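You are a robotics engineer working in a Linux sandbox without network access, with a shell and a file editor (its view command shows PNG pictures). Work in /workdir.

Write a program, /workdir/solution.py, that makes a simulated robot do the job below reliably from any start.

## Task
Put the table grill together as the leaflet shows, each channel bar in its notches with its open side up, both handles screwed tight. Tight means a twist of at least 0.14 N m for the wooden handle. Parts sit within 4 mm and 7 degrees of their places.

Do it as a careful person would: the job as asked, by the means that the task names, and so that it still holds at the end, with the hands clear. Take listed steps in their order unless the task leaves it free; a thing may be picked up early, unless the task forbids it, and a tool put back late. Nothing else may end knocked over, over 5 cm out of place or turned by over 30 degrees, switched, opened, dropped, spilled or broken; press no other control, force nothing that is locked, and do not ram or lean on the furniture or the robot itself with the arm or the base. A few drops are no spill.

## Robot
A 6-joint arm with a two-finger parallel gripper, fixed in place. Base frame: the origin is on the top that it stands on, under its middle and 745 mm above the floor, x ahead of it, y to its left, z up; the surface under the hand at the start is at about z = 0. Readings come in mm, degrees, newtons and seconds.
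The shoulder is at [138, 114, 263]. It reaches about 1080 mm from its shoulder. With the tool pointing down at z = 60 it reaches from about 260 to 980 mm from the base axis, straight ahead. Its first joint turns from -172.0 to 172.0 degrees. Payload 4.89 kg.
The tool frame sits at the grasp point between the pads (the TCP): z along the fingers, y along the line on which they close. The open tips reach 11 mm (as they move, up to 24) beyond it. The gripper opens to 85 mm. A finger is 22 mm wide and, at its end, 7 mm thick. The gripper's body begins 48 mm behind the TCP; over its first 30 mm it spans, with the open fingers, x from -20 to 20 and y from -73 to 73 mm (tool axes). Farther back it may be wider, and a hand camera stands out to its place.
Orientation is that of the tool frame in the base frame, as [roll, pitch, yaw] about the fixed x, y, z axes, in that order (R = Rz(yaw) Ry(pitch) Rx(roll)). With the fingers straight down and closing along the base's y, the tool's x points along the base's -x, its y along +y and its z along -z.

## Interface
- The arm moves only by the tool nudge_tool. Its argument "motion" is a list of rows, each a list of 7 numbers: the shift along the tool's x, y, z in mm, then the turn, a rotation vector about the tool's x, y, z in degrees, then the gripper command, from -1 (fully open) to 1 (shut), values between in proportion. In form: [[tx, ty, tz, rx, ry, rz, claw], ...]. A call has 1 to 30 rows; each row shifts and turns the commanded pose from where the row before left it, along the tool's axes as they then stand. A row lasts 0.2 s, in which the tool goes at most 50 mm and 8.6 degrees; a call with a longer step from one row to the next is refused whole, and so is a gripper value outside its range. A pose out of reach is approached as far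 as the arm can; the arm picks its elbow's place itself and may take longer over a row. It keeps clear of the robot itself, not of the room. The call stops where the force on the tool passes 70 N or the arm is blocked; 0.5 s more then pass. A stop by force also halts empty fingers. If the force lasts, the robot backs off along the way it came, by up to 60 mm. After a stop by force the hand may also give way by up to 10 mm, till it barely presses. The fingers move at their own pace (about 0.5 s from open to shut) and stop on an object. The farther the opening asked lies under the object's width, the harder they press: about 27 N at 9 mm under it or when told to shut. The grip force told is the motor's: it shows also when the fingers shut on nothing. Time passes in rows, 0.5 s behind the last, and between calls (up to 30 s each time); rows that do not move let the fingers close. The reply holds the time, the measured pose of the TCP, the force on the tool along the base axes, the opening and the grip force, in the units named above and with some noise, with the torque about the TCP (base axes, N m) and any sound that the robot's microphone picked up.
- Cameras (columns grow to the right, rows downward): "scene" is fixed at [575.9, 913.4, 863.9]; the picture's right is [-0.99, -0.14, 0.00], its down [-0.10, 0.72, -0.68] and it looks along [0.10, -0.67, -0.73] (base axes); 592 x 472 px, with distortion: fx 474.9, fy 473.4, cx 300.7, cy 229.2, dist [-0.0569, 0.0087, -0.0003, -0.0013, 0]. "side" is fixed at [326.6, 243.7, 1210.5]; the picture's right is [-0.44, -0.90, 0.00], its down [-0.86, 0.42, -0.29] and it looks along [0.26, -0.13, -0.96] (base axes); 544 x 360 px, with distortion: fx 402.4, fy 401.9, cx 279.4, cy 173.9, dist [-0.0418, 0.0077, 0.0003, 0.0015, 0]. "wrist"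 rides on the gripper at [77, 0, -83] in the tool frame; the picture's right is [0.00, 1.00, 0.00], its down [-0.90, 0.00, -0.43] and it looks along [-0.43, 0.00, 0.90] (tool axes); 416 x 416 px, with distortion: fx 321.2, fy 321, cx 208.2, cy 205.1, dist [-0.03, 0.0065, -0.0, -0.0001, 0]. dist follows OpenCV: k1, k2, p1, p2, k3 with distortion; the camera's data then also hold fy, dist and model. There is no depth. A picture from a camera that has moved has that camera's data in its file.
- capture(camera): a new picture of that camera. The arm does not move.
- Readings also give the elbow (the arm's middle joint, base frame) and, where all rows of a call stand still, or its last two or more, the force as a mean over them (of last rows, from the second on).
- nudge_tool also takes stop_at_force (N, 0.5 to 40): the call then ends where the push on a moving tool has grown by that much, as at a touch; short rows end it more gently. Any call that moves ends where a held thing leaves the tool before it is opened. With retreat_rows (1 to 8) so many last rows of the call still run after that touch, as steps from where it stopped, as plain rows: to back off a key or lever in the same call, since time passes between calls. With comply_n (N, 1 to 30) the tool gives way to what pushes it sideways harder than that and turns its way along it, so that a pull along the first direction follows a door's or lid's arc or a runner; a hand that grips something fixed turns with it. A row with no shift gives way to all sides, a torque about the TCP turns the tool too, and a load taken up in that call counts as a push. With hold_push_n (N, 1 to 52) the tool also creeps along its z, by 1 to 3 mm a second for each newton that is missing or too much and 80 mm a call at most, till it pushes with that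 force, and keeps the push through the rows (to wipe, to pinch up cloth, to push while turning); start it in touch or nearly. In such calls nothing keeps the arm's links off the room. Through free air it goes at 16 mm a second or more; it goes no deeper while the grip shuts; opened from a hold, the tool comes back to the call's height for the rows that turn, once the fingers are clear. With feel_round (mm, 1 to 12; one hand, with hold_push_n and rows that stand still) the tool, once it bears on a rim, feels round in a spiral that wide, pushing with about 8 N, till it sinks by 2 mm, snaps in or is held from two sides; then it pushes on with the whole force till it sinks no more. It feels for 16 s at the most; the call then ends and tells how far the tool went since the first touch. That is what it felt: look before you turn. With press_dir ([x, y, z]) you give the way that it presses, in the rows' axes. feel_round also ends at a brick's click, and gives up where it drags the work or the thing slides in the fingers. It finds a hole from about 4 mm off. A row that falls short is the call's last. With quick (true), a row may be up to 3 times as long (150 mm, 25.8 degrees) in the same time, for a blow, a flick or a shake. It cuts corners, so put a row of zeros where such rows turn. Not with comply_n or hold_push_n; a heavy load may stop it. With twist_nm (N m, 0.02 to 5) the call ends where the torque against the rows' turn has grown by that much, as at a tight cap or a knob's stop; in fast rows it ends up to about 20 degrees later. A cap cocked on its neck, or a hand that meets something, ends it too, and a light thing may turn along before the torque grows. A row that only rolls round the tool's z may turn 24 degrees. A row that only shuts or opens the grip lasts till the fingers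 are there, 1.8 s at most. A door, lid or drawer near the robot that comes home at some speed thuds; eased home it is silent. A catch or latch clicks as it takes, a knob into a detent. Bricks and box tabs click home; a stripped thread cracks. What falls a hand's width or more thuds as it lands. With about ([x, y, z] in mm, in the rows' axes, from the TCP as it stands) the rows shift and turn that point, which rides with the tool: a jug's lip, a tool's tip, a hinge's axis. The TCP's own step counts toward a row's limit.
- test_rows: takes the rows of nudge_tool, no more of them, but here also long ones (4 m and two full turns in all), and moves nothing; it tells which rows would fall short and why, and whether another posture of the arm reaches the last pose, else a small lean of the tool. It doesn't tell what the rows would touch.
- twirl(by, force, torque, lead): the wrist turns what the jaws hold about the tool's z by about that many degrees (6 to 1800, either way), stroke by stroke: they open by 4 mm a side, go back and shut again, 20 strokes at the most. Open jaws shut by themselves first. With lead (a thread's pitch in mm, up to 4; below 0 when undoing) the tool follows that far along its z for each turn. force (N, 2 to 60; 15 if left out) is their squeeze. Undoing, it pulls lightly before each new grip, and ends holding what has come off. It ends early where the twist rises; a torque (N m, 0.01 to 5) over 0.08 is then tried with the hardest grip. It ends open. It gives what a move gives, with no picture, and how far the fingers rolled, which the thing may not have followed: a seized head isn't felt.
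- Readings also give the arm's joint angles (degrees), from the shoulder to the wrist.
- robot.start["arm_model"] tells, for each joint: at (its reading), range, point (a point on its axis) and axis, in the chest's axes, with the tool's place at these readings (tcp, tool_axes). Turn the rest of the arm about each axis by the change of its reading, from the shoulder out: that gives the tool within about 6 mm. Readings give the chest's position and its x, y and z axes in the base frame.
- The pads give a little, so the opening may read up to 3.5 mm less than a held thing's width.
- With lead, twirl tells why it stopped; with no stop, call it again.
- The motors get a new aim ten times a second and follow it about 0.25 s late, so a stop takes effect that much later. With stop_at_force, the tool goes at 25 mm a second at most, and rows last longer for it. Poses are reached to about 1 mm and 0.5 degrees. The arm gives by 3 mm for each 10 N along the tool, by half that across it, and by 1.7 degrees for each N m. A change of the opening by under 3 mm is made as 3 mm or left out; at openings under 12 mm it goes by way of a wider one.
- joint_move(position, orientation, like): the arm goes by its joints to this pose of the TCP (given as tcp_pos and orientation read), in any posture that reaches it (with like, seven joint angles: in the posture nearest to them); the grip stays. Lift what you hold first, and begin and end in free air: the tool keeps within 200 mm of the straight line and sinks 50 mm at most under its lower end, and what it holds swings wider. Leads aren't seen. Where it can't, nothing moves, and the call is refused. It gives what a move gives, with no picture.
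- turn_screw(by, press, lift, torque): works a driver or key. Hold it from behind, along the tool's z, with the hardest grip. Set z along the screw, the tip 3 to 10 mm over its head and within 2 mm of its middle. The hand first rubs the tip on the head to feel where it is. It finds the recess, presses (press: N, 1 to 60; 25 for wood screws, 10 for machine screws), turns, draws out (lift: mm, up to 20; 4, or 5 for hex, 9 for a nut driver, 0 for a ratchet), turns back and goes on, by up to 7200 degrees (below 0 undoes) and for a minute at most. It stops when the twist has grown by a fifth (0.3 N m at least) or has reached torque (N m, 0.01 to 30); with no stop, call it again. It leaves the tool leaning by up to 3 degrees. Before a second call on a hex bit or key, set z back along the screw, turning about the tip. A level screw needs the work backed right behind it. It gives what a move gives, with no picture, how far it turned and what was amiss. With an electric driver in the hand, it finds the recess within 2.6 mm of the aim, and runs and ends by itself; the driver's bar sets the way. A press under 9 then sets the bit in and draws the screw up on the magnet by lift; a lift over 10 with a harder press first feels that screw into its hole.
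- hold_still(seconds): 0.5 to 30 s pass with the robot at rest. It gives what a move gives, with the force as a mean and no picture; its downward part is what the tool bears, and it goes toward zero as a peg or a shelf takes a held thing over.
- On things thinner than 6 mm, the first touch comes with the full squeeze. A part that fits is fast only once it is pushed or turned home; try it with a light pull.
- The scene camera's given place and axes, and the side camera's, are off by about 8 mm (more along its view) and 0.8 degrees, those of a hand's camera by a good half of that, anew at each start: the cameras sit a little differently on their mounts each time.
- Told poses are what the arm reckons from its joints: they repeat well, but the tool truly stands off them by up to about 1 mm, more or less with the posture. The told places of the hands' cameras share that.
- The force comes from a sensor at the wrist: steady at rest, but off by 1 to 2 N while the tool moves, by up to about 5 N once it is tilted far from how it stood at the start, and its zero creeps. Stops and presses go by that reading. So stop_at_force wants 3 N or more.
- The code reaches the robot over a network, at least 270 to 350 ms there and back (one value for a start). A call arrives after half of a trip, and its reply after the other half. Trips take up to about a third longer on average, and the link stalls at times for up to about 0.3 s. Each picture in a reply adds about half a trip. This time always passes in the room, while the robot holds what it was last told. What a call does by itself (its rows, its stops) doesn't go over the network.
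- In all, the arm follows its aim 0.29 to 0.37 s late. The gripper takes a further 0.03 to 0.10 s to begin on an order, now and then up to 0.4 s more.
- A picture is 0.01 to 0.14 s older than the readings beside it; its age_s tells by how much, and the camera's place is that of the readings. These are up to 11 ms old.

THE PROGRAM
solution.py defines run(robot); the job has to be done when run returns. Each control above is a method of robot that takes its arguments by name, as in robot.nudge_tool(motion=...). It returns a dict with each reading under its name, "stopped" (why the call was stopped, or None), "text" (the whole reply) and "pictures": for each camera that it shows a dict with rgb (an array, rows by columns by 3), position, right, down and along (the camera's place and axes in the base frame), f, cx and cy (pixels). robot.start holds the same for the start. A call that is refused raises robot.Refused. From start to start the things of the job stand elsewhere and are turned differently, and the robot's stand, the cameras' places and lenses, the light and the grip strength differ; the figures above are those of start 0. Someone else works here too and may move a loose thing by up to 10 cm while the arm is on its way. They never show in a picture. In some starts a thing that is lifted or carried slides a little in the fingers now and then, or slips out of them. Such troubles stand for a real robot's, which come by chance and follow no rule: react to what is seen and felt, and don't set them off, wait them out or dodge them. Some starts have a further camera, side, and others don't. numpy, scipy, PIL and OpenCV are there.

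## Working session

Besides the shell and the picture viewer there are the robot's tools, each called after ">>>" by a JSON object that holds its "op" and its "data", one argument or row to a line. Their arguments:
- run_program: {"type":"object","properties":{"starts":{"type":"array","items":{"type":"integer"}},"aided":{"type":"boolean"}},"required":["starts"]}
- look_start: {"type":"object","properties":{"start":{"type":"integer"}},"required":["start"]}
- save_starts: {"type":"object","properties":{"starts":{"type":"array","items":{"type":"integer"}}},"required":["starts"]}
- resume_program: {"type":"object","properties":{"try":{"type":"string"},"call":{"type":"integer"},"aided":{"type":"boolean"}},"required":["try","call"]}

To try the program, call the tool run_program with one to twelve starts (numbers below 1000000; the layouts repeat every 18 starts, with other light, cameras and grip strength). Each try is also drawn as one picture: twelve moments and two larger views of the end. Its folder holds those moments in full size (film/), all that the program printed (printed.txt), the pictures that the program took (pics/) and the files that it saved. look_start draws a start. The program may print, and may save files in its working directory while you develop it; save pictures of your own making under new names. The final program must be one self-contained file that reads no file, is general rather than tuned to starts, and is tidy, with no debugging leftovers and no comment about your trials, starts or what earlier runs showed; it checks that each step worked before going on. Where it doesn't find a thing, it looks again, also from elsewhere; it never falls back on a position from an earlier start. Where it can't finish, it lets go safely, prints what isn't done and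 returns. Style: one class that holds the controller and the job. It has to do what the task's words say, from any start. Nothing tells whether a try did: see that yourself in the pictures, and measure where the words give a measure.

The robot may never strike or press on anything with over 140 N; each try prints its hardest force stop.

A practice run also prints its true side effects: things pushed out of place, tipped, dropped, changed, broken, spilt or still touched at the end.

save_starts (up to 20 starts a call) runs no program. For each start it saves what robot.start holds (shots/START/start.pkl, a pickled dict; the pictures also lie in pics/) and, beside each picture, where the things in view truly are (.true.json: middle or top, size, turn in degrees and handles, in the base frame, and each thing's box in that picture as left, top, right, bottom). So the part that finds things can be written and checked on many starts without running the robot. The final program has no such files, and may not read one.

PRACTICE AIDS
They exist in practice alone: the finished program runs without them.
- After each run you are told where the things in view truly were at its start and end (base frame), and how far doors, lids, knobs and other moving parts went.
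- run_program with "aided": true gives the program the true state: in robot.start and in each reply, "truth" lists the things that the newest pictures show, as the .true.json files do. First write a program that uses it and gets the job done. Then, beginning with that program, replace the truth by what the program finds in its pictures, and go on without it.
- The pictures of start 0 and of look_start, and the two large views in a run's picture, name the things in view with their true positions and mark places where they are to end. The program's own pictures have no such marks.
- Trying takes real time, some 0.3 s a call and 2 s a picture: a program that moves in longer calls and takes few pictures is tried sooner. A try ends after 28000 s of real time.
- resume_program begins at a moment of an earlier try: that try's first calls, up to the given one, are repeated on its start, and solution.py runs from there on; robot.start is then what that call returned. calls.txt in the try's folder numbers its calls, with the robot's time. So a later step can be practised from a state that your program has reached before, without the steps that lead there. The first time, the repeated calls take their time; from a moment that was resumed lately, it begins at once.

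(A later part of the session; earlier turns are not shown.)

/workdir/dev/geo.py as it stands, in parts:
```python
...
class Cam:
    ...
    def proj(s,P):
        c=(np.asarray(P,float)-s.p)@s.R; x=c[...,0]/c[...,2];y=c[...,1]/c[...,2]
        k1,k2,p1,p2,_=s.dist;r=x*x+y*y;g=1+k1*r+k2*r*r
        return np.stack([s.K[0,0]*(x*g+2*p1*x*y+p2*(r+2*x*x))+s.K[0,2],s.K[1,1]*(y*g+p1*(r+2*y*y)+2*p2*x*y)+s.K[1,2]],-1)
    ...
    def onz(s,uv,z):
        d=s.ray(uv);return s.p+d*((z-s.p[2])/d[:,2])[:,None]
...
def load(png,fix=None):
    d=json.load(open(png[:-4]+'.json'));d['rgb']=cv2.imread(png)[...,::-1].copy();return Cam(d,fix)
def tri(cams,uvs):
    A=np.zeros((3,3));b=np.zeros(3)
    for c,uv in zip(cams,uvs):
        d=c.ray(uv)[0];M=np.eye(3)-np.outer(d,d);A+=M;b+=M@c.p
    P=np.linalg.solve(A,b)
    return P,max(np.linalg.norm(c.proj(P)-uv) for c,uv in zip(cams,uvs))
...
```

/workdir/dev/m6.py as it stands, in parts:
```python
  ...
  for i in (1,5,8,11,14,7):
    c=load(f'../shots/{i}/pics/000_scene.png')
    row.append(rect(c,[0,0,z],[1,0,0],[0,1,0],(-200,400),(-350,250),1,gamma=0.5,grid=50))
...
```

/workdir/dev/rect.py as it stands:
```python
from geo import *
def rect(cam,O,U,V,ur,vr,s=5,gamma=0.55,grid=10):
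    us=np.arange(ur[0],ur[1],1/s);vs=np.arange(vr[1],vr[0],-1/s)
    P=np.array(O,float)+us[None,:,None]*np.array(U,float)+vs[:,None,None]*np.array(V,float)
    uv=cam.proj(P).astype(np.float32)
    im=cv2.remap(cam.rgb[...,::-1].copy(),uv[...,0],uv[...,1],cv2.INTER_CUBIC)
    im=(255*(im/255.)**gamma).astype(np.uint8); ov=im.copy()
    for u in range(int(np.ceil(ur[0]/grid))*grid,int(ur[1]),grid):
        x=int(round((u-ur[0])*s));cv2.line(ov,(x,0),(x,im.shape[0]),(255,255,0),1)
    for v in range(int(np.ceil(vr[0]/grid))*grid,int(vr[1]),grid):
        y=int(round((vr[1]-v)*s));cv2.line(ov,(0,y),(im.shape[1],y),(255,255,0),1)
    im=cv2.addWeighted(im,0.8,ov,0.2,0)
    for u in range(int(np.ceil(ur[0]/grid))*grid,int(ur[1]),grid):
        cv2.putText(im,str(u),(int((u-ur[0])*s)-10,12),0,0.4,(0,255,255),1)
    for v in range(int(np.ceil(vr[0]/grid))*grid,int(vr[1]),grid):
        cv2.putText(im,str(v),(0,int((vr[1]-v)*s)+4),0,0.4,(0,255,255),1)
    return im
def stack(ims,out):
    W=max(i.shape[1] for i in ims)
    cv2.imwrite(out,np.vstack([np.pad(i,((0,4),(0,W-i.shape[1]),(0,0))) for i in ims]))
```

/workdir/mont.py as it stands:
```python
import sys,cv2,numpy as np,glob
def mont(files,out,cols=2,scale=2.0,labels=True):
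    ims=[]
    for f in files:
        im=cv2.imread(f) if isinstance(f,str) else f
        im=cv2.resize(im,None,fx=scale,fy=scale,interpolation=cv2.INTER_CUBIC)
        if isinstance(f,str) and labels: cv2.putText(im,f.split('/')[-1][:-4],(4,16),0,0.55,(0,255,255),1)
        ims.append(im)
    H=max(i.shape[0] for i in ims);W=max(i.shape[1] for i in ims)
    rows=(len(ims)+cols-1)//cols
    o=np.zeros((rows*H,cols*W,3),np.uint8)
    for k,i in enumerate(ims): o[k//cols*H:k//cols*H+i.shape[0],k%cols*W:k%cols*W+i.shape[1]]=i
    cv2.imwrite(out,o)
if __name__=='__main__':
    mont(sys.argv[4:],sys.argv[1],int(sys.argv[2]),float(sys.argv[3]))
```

>>> {"op": "save_starts", "data": {
  "starts": [38,39,40,41,42,43,44,45,46,47,48,49,50,51,52,53,54,55,56,57]
}}

```text
shots/38: start.pkl, pics/000_scene.true.json, pics/000_wrist.true.json, pics/000_side.true.json
shots/39: start.pkl, pics/000_scene.true.json, pics/000_wrist.true.json, pics/000_side.true.json
shots/40: start.pkl, pics/000_scene.true.json, pics/000_wrist.true.json, pics/000_side.true.json
shots/41: start.pkl, pics/000_scene.true.json, pics/000_wrist.true.json, pics/000_side.true.json
shots/42: start.pkl, pics/000_scene.true.json, pics/000_wrist.true.json, pics/000_side.true.json
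shots/43: start.pkl, pics/000_scene.true.json, pics/000_wrist.true.json, pics/000_side.true.json
shots/44: start.pkl, pics/000_scene.true.json, pics/000_wrist.true.json, pics/000_side.true.json
shots/45: start.pkl, pics/000_scene.true.json, pics/000_wrist.true.json, pics/000_side.true.json
shots/46: start.pkl, pics/000_scene.true.json, pics/000_wrist.true.json, pics/000_side.true.json
shots/47: start.pkl, pics/000_scene.true.json, pics/000_wrist.true.json, pics/000_side.true.json
shots/48: start.pkl, pics/000_scene.true.json, pics/000_wrist.true.json, pics/000_side.true.json
shots/49: start.pkl, pics/000_scene.true.json, pics/000_wrist.true.json, pics/000_side.true.json
shots/50: start.pkl, pics/000_scene.true.json, pics/000_wrist.true.json, pics/000_side.true.json
shots/51: start.pkl, pics/000_scene.true.json, pics/000_wrist.true.json, pics/000_side.true.json
shots/52: start.pkl, pics/000_scene.true.json, pics/000_wrist.true.json, pics/000_side.true.json
shots/53: start.pkl, pics/000_scene.true.json, pics/000_wrist.true.json, pics/000_side.true.json
shots/54: start.pkl, pics/000_scene.true.json, pics/000_wrist.true.json, pics/000_side.true.json
shots/55: start.pkl, pics/000_scene.true.json, pics/000_wrist.true.json, pics/000_side.true.json
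shots/56: start.pkl, pics/000_scene.true.json, pics/000_wrist.true.json, pics/000_side.true.json
shots/57: start.pkl, pics/000_scene.true.json, pics/000_wrist.true.json, pics/000_side.true.json
```

```bash
cd /workdir; python3 mont.py v/m.png 6 0.5 shots/{18..53}/pics/000_scene.png; python3 mont.py v/m2.png 8 0.5 shots/{0..55}/pics/000_wrist.png
```

```text
(no output)
```

View /workdir/v/m.png

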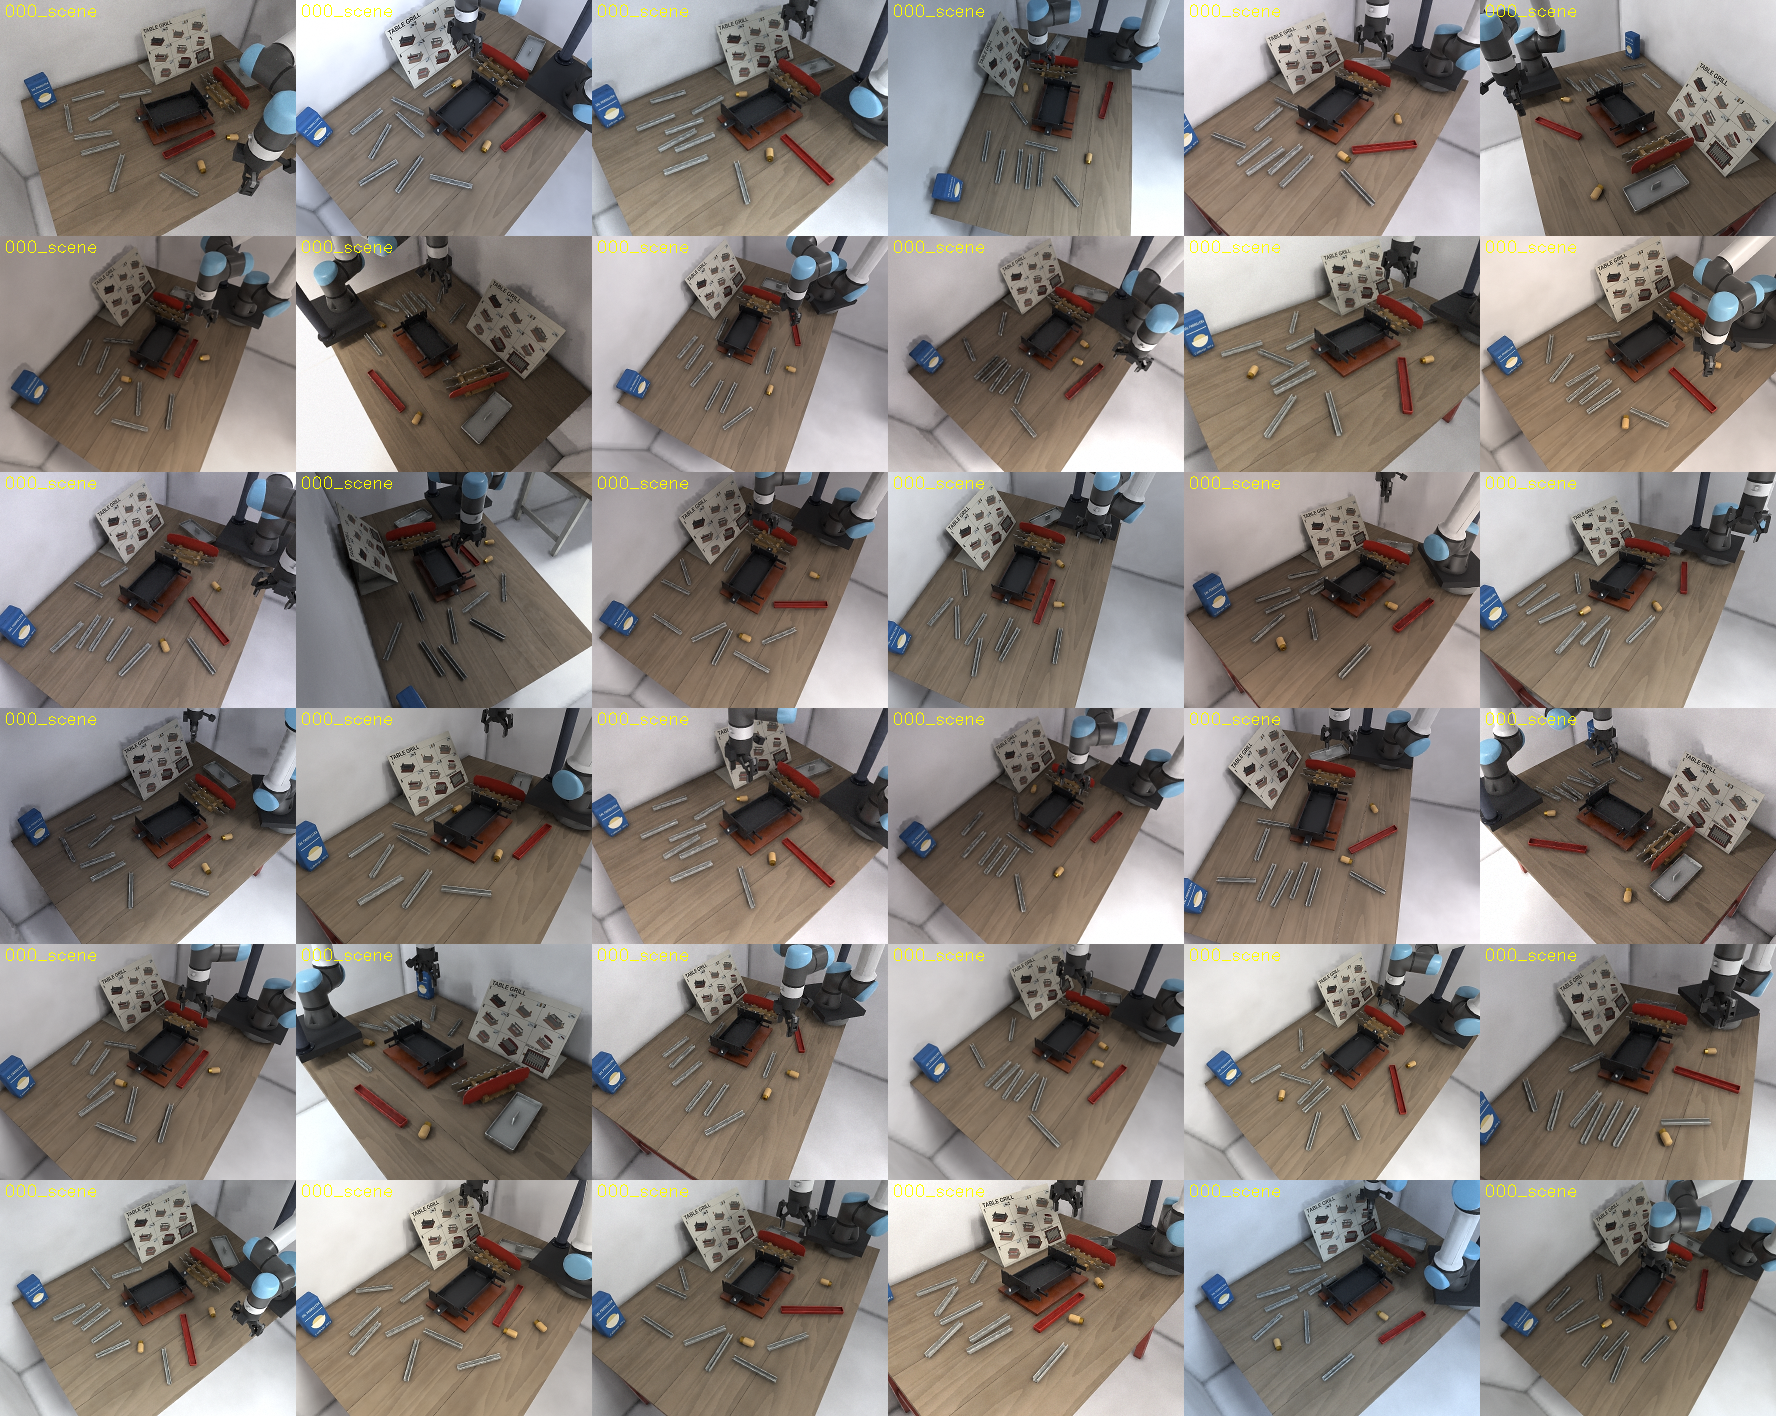

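View /workdir/v/m2.png

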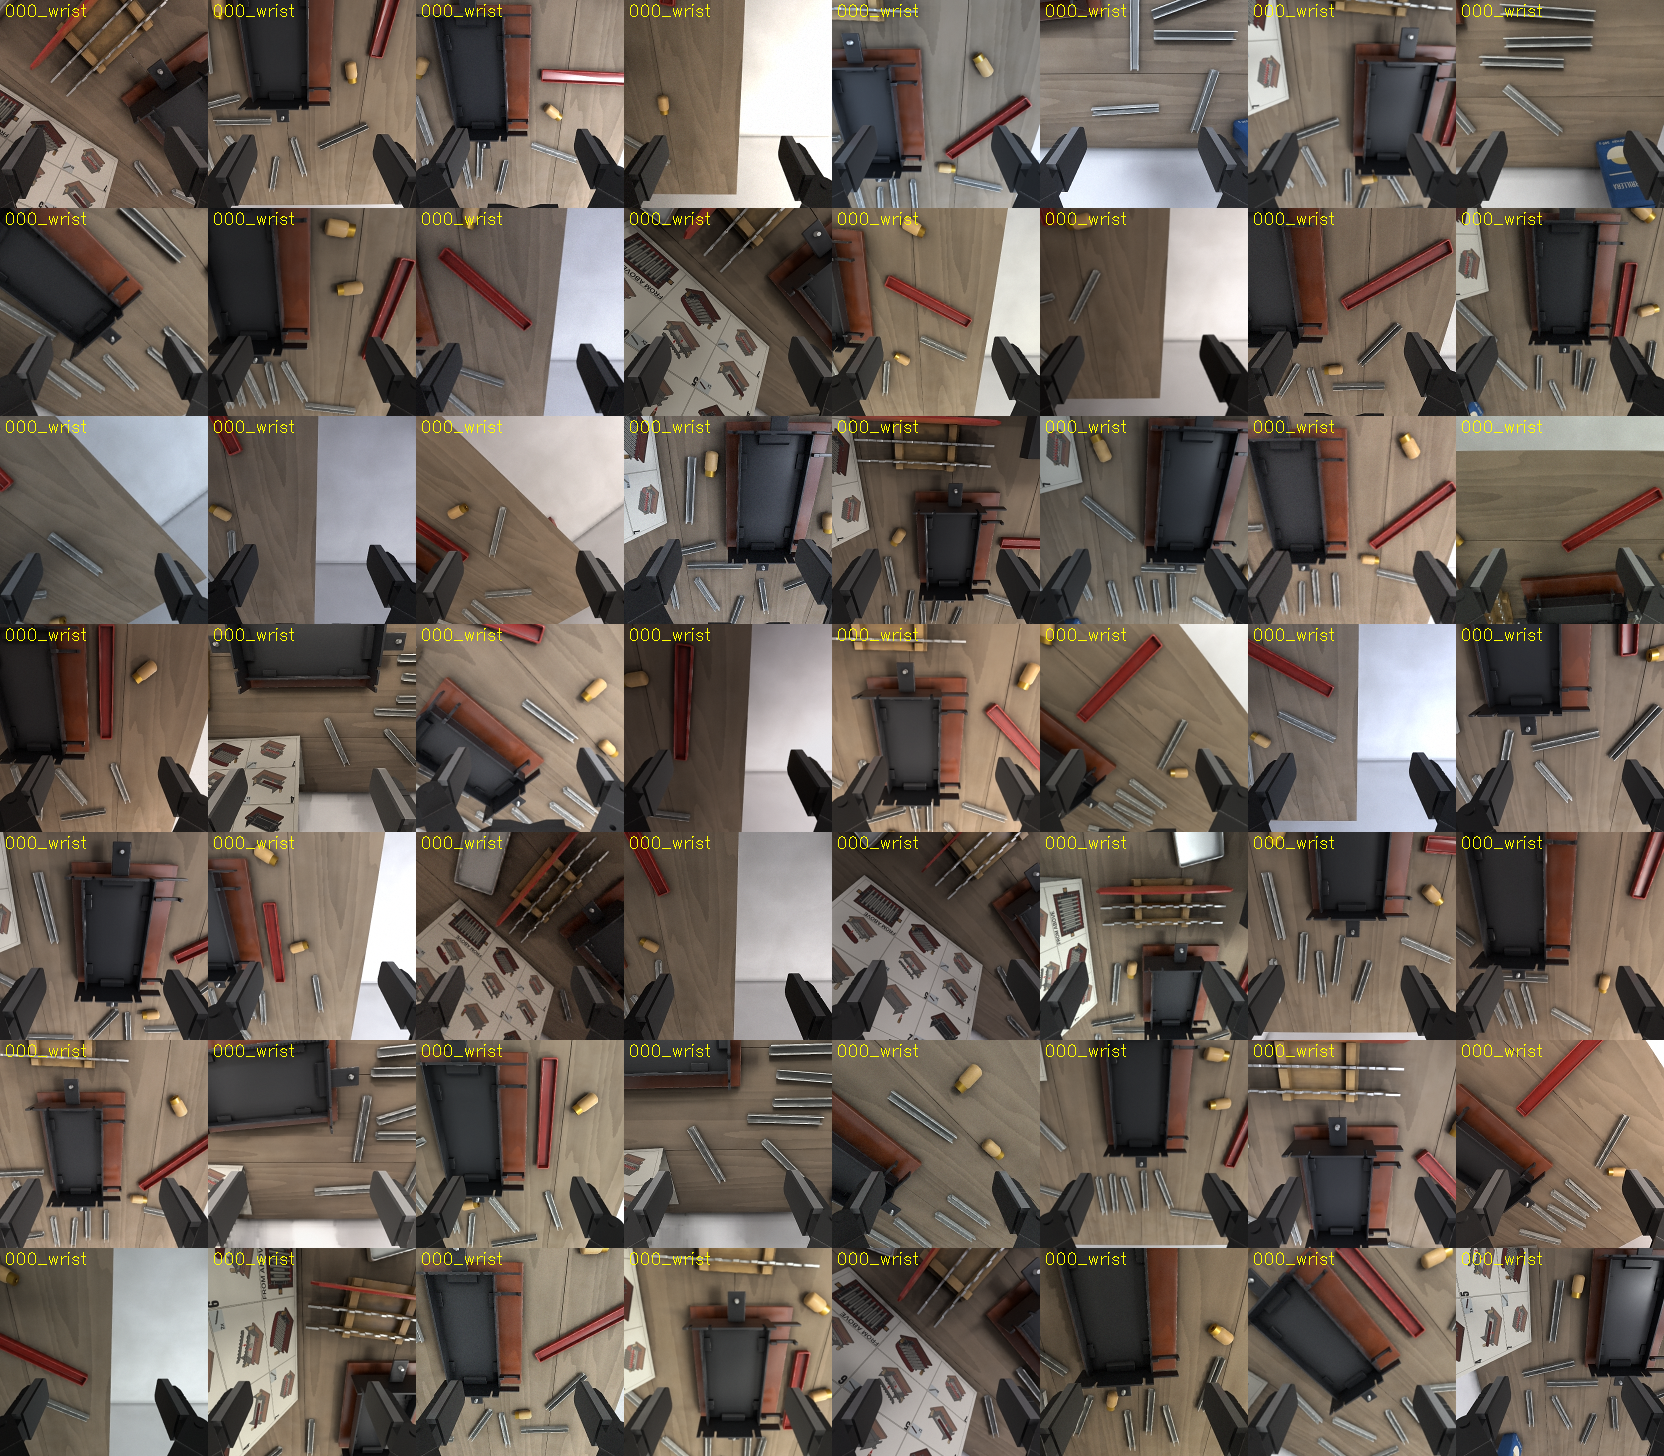

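```bash
cd /workdir; cat > dev/c2.py <<'E'
import cv2,numpy as np,sys
out=[]
for f in sys.argv[2:]:
    im=cv2.imread(f); x=cv2.GaussianBlur(im.astype(np.float32),(0,0),0.8)
    L=np.log(x+8); a=L[...,2]-L[...,1]; b=L[...,1]-L[...,0]
    h,w=a.shape; ma,mb=np.median(a[h//4:3*h//4,w//4:3*w//4]),np.median(b[h//4:3*h//4,w//4:3*w//4])
    print(f,ma.round(2),mb.round(2))
    v=lambda z:cv2.applyColorMap(np.clip(128+z*350,0,255).astype(np.uint8),cv2.COLORMAP_TURBO)
    out.append(cv2.resize(np.vstack([im,v(a-ma),v(b-mb)]),(330,int(330*3*h/w)),interpolation=cv2.INTER_AREA))
H=max(o.shape[0] for o in out)
cv2.imwrite(sys.argv[1],np.hstack([np.pad(o,((0,H-o.shape[0]),(0,0),(0,0))) for o in out]))
E
python3 dev/c2.py v/m.png shots/{4,19,21,20,37,46}/pics/000_wrist.png; python3 dev/c2.py v/m2.png shots/{21,31,52,24,36,19}/pics/000_scene.png
```

```text
shots/4/pics/000_wrist.png 0.03 0.04
shots/19/pics/000_wrist.png 0.02 -0.01
shots/21/pics/000_wrist.png 0.06 0.08
shots/20/pics/000_wrist.png 0.14 0.14
shots/37/pics/000_wrist.png 0.1 0.15
shots/46/pics/000_wrist.png 0.1 0.09
shots/21/pics/000_scene.png 0.05 0.08
shots/31/pics/000_scene.png 0.09 0.1
shots/52/pics/000_scene.png 0.02 0.05
shots/24/pics/000_scene.png 0.18 0.19
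shots/36/pics/000_scene.png 0.1 0.09
shots/19/pics/000_scene.png 0.07 0.07
```

View /workdir/v/m.png

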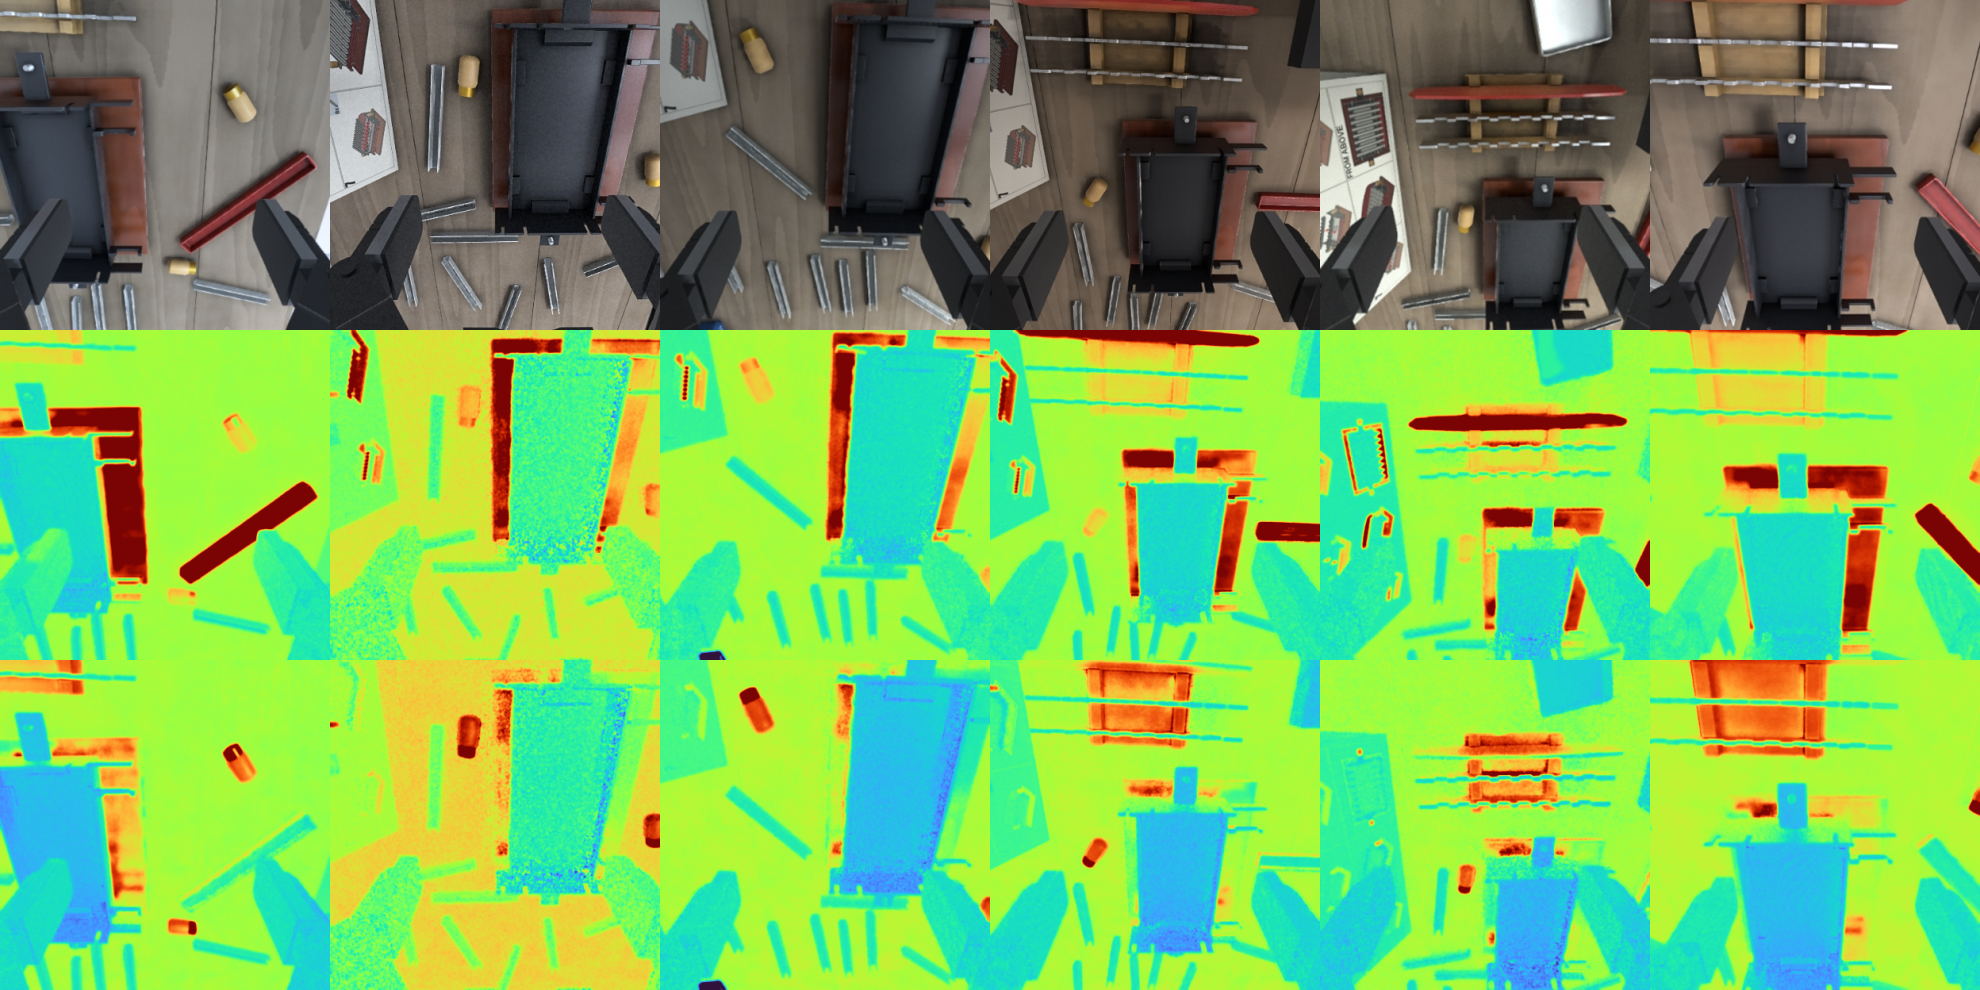

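View /workdir/v/m2.png

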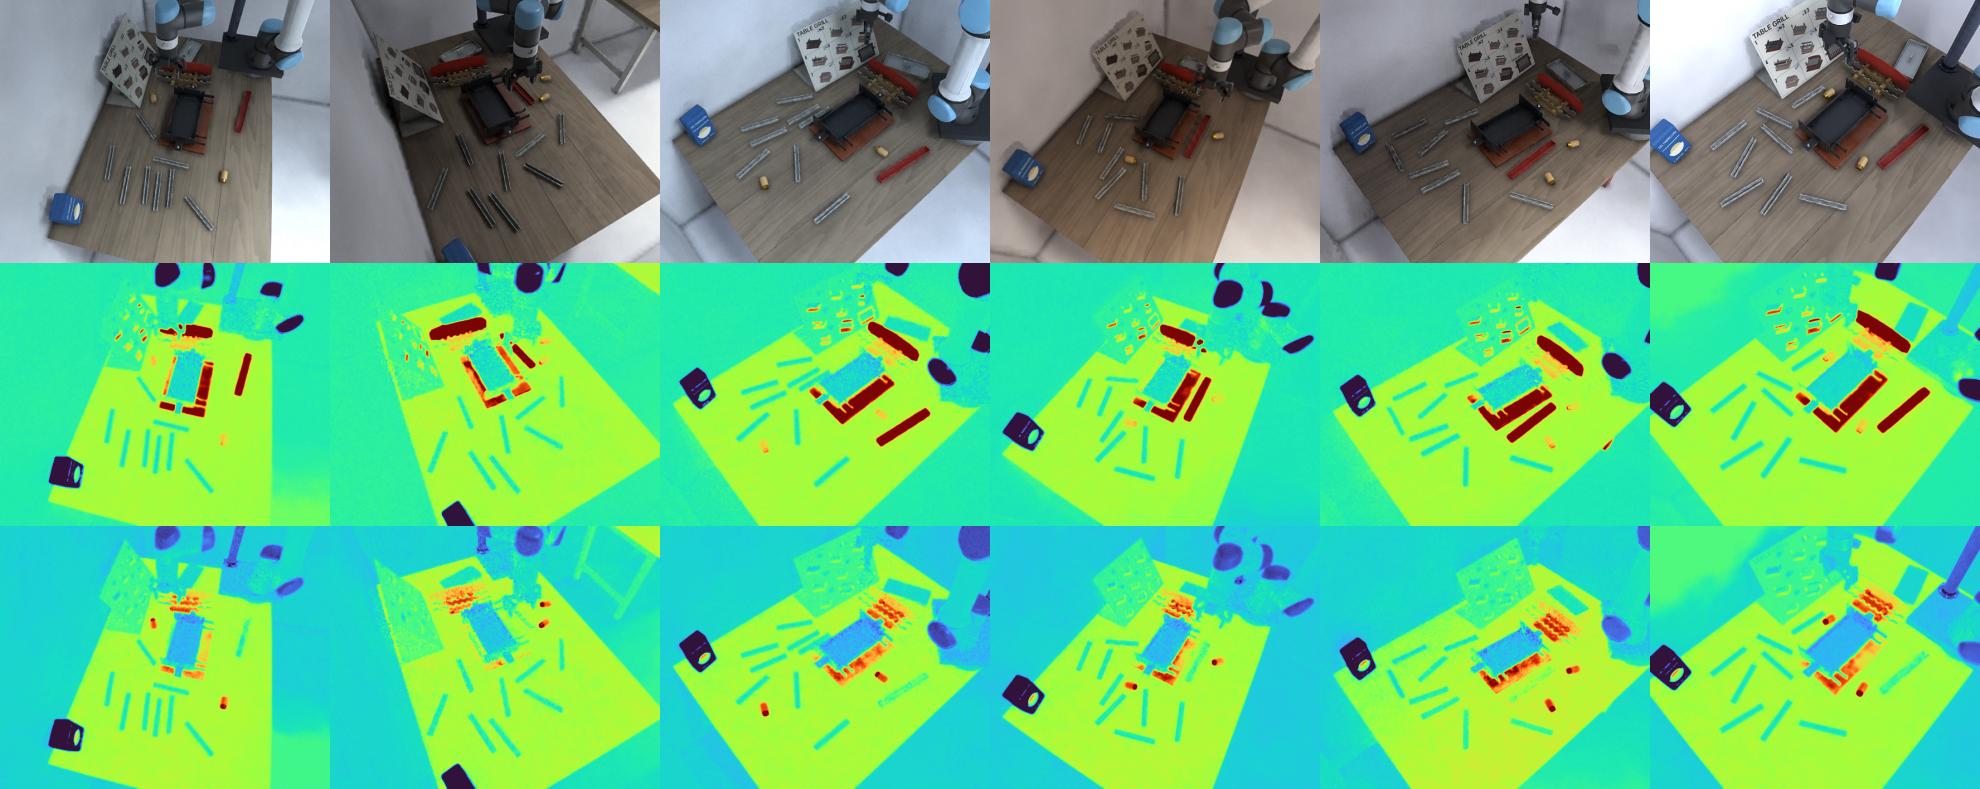

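```bash
cd /workdir; cat > dev/r1.py <<'E'
import sys; sys.path.insert(0,'dev')
from rect import *
ims=[]
z=float(sys.argv[1]); E=float(sys.argv[2])
for i in map(int,sys.argv[3:]):
    c=load(f'shots/{i}/pics/000_scene.png')
    fb=[t for t in json.load(open(f'shots/{i}/pics/000_scene.true.json'))['things'] if 'firebox' in t['name']][0]
    a=np.radians(fb['yaw']); U=[np.cos(a),np.sin(a),0];V=[-np.sin(a),np.cos(a),0]
    im=rect(c,fb['centre'][:2]+[z],U,V,(-E,E),(-E*.7,E*.7),s=330/E,gamma=0.8,grid=int(E/900)*100+100 if E>1000 else 200)
    cv2.putText(im,str(i),(300,40),0,1,(0,0,255),2); ims.append(im)
    Rm=np.array([U,V]); print(i,'J1',(Rm@(np.array([60,0,0])-fb['centre'])).round(),'cam',(Rm@(c.p-fb['centre'])).round(),c.p[2])
cv2.imwrite('v/m.png',np.vstack([np.hstack(ims[k:k+3]) for k in range(0,len(ims),3)]))
E
python3 dev/r1.py 0 900 0 2 5 7 8 10 18 23 21
```

```text
0 J1 [ 479. -246.] cam [-504. -614.] 863.9
2 J1 [ 340. -330.] cam [-690.   43.] 918.5
5 J1 [-533. -244.] cam [ 660. -530.] 709.8
7 J1 [-456. -247.] cam [ 652. -563.] 691.8
8 J1 [ 441. -327.] cam [-663.   69.] 961.7
10 J1 [ 490. -280.] cam [670.  80.] 946.9
18 J1 [ 479. -246.] cam [-402. -651.] 966.4
23 J1 [-533. -244.] cam [ 708. -390.] 766.8
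21 J1 [ 438. -309.] cam [-589.  -62.] 1013.2
```

View /workdir/v/m.png

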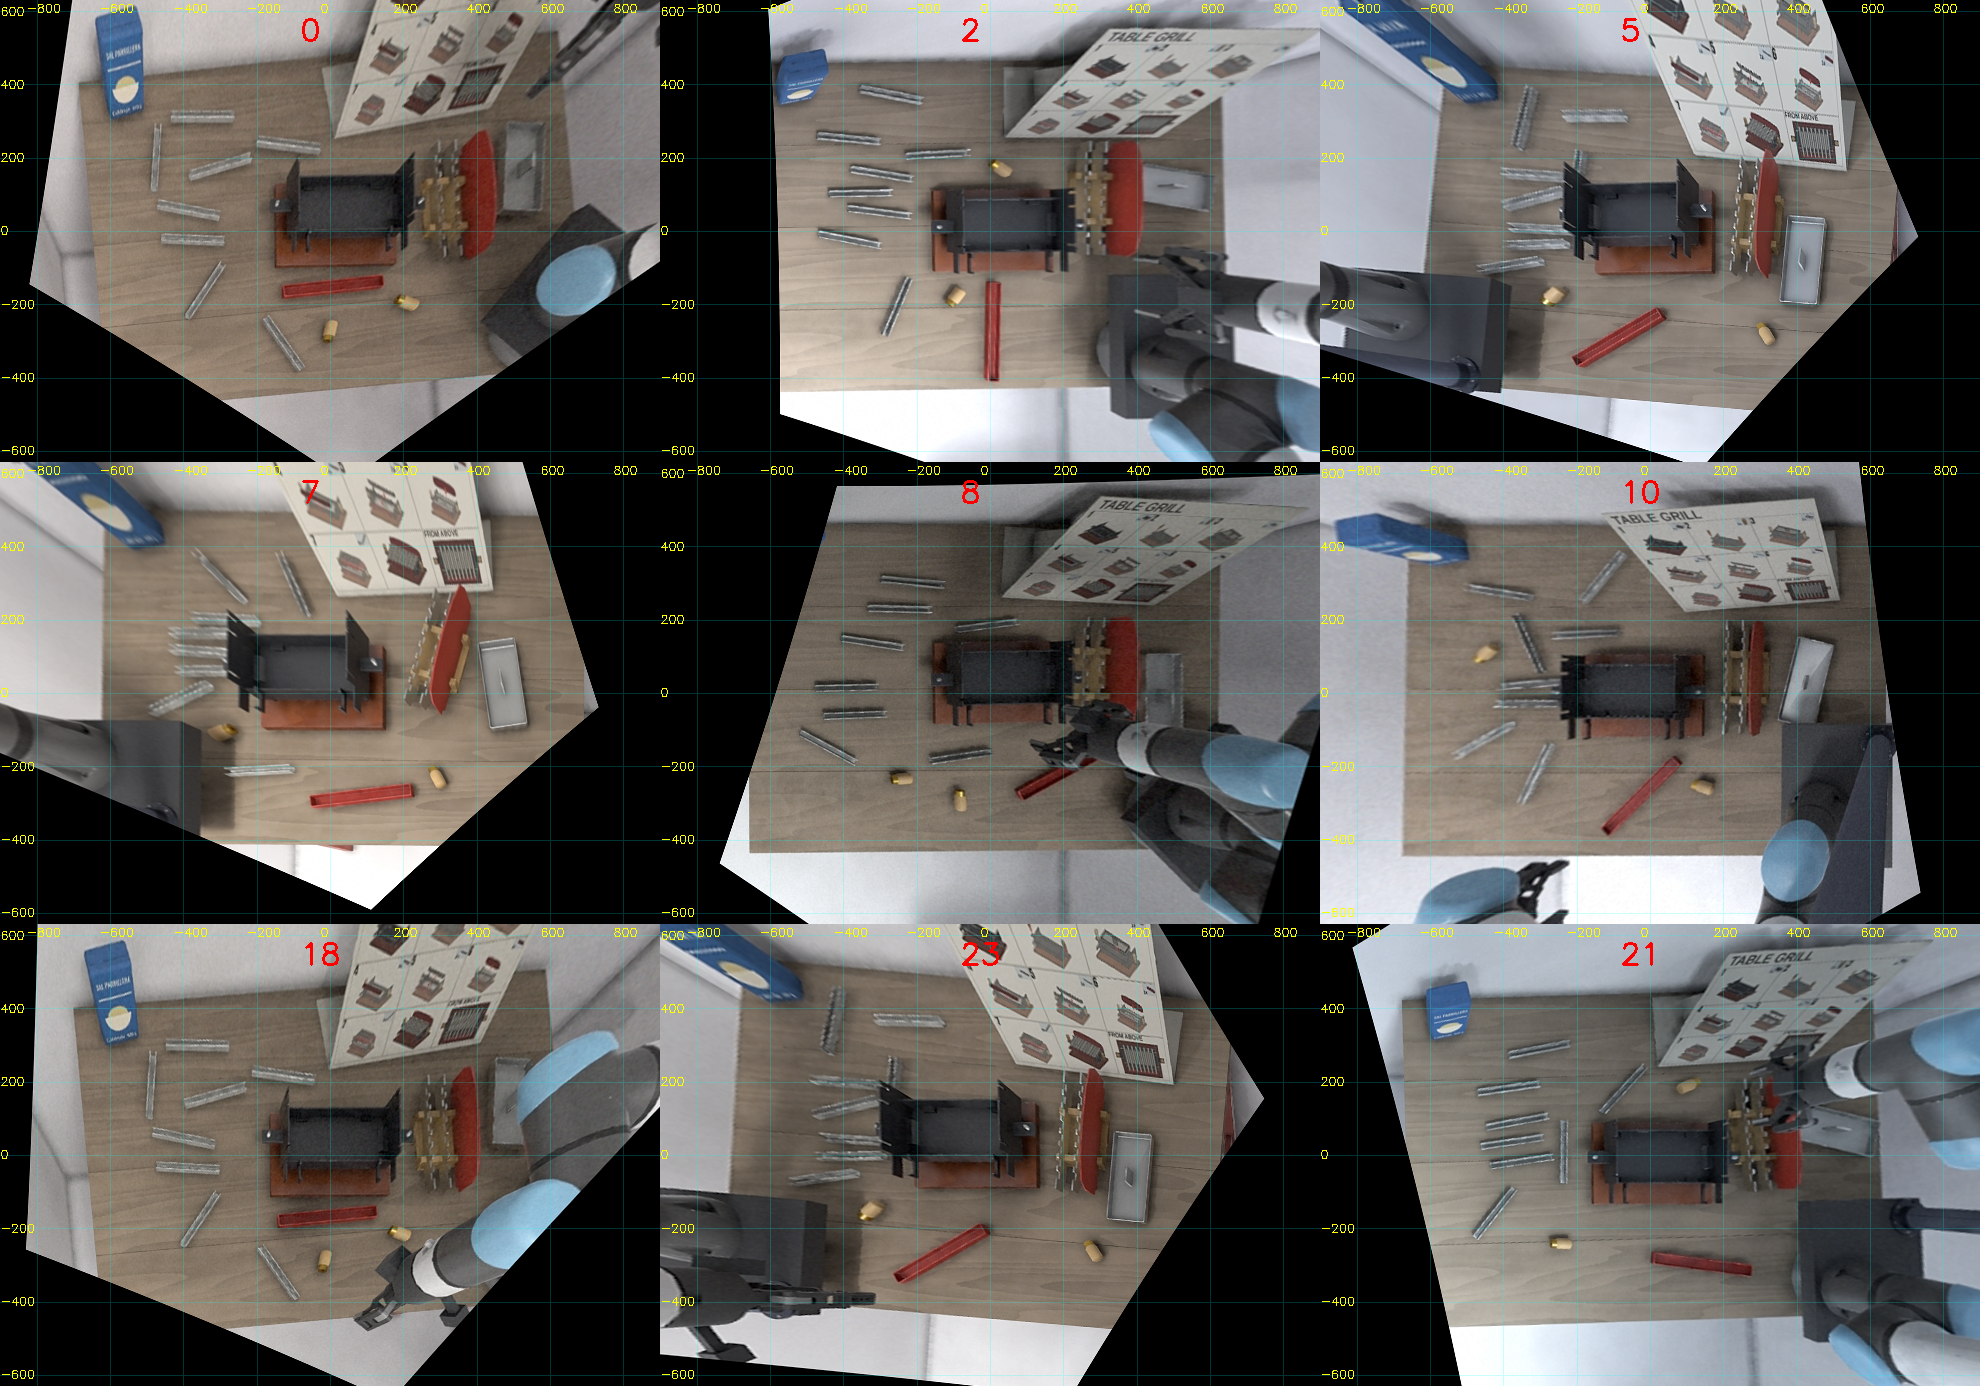

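```bash
cd /workdir; python3 - <<'E'
import cv2,numpy as np
ims=[]
for f in ['shots/1/pics/000_scene.png','shots/37/pics/000_scene.png','shots/1/pics/000_side.png','shots/2/pics/000_scene.png']:
    im=cv2.resize(cv2.imread(f),None,fx=1.6,fy=1.6,interpolation=cv2.INTER_CUBIC)
    for x in range(0,600,50):
        cv2.line(im,(int(x*1.6),0),(int(x*1.6),8),(0,0,255),1);cv2.putText(im,str(x),(int(x*1.6),20),0,0.4,(0,0,255),1)
        cv2.line(im,(0,int(x*1.6)),(8,int(x*1.6)),(0,0,255),1);cv2.putText(im,str(x),(10,int(x*1.6)),0,0.4,(0,0,255),1)
    ims.append(np.pad(im,((0,760-im.shape[0]),(0,950-im.shape[1]),(0,0))))
cv2.imwrite('v/m.png',np.vstack([np.hstack(ims[:2]),np.hstack(ims[2:])]))
E
```

```text
(no output)
```

View /workdir/v/m.png

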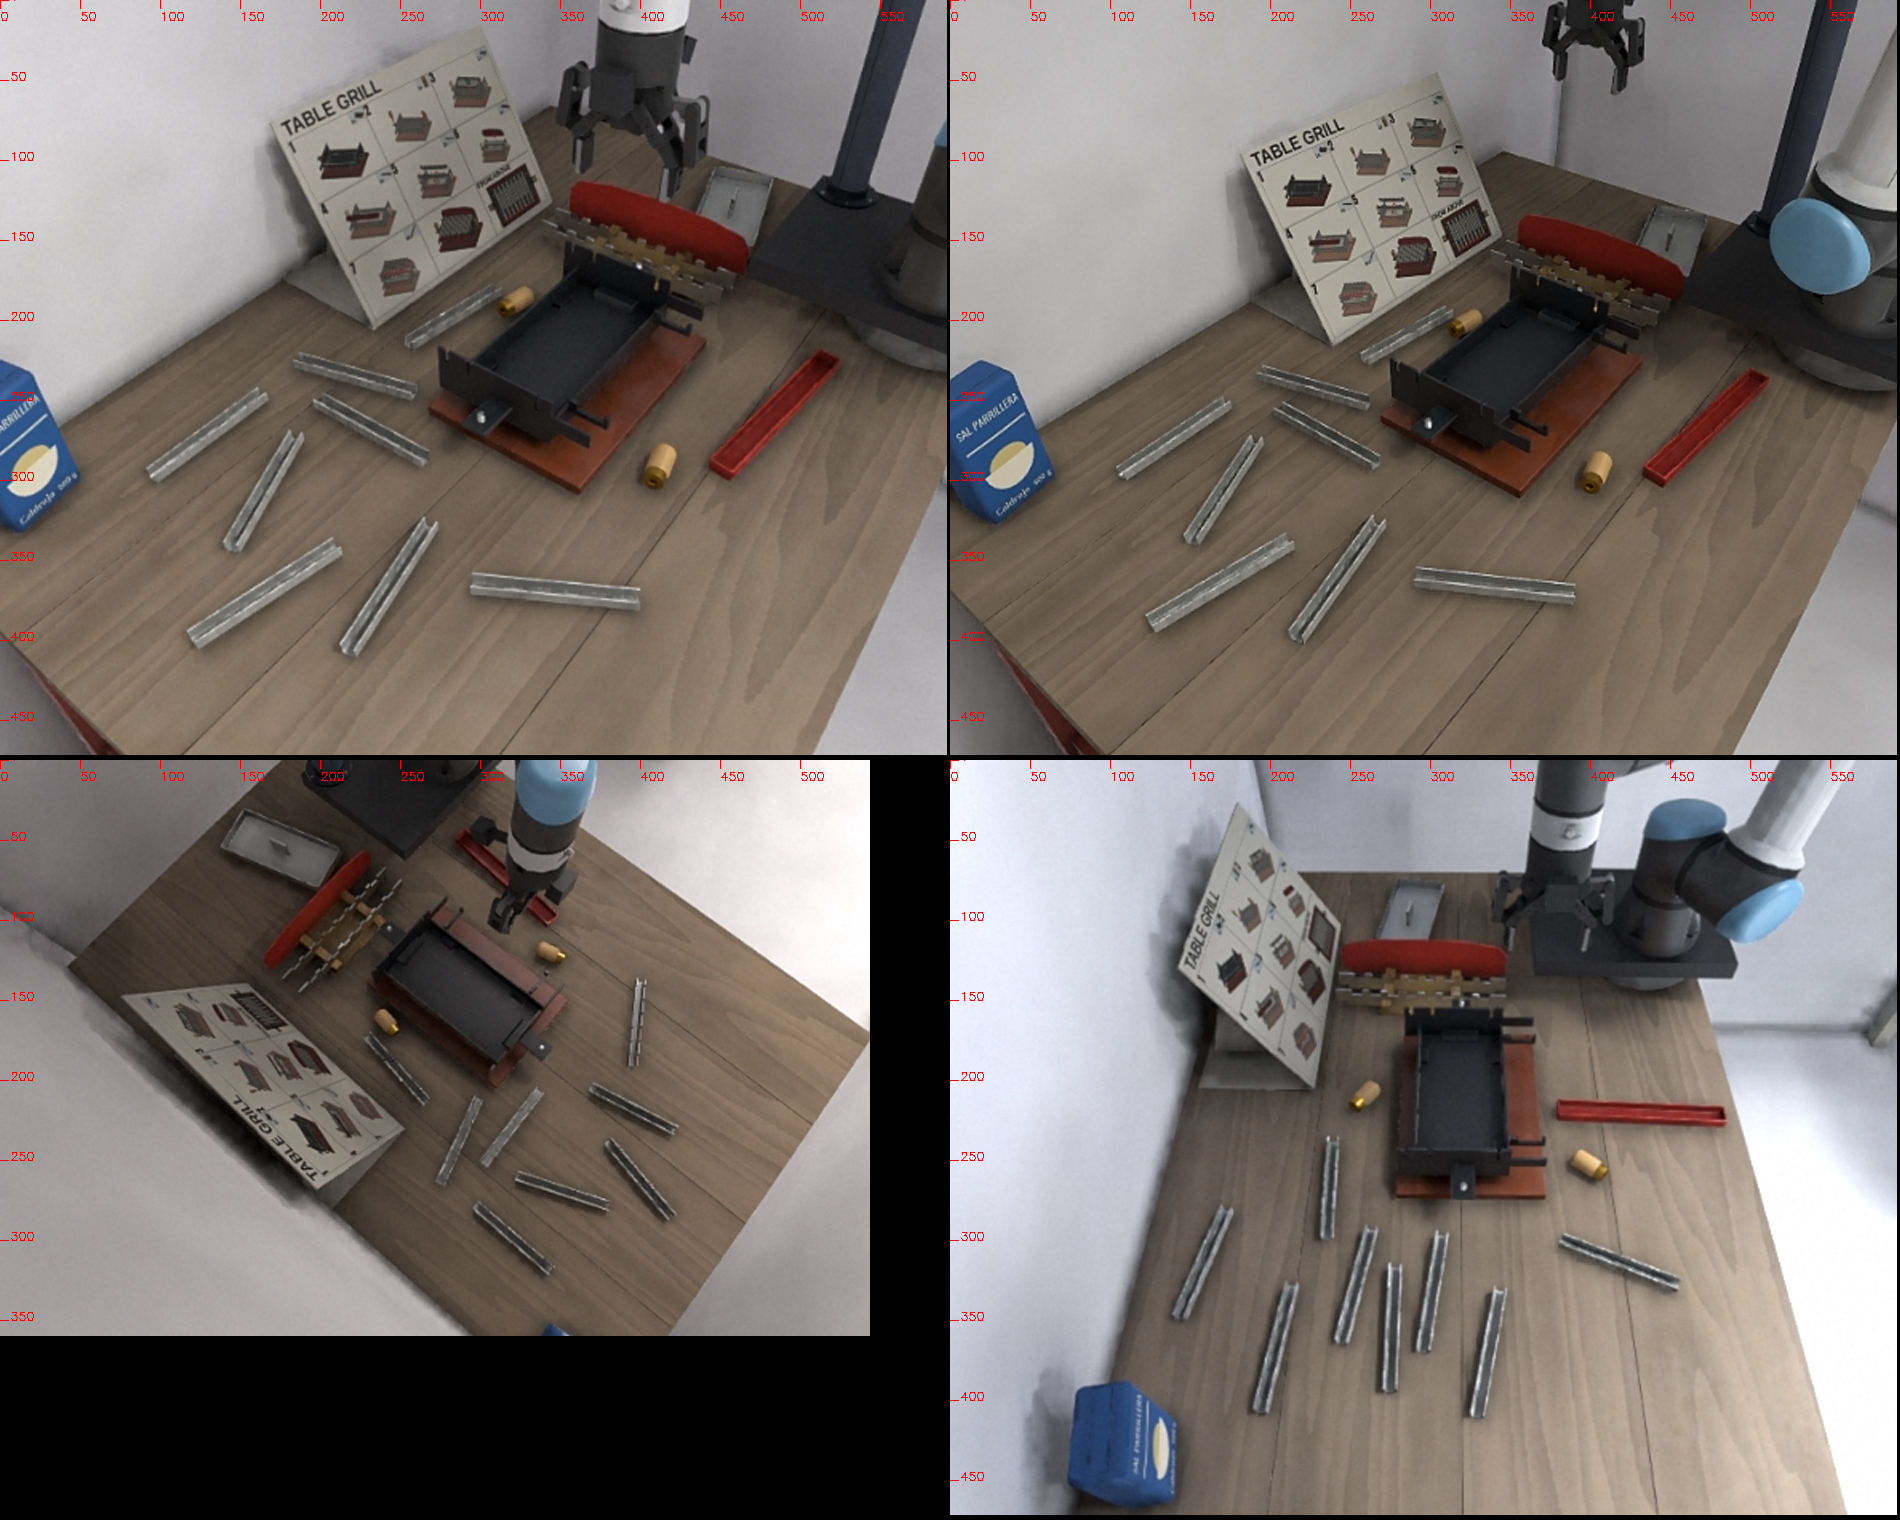

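```bash
cd /workdir; python3 - <<'E'
import sys; sys.path.insert(0,'dev')
from geo import *
a=load('shots/1/pics/000_scene.png');b=load('shots/1/pics/000_side.png')
F=lambda P:(np.array([400-P[0],-330-P[1],P[2]])).round()
for n,u,v in (('TL',(269,122),(318,1189)),('TR',(481,27),(122,995)),('BL',(371,328),(405,1130)),('backL',(282,279),(332,1209)),('table corner',(553,106),(68,967))):
    P,e=tri([a,b],[np.array(u)/1.6,(np.array(v)-[0,760])/1.6]);print(n,F(P),round(e,1))
c=load('shots/37/pics/000_scene.png')
p=c.onz([[(996-950)/1.6,523/1.6],[(1055-950)/1.6,477/1.6]],0);print([F(q) for q in p])
for h in (120,140,160,180): print(h,c.proj(p[1]+[0,0,h])*1.6+[950,0])
E
```

```text
TL [-82. 420. 257.] 1.6
TR [345. 407. 249.] 1.0
BL [-89. 270.  -4.] 1.7
backL [-80. 460. -11.] 2.1
table corner [650. 463. -19.] 2.2
[array([-568.,  343.,    0.]), array([-482.,  355.,    0.])]
120 [1024.71021625  404.83637925]
140 [1019.22417284  391.66050893]
160 [1013.60196311  378.12364891]
180 [1007.83906675  364.21225948]
```

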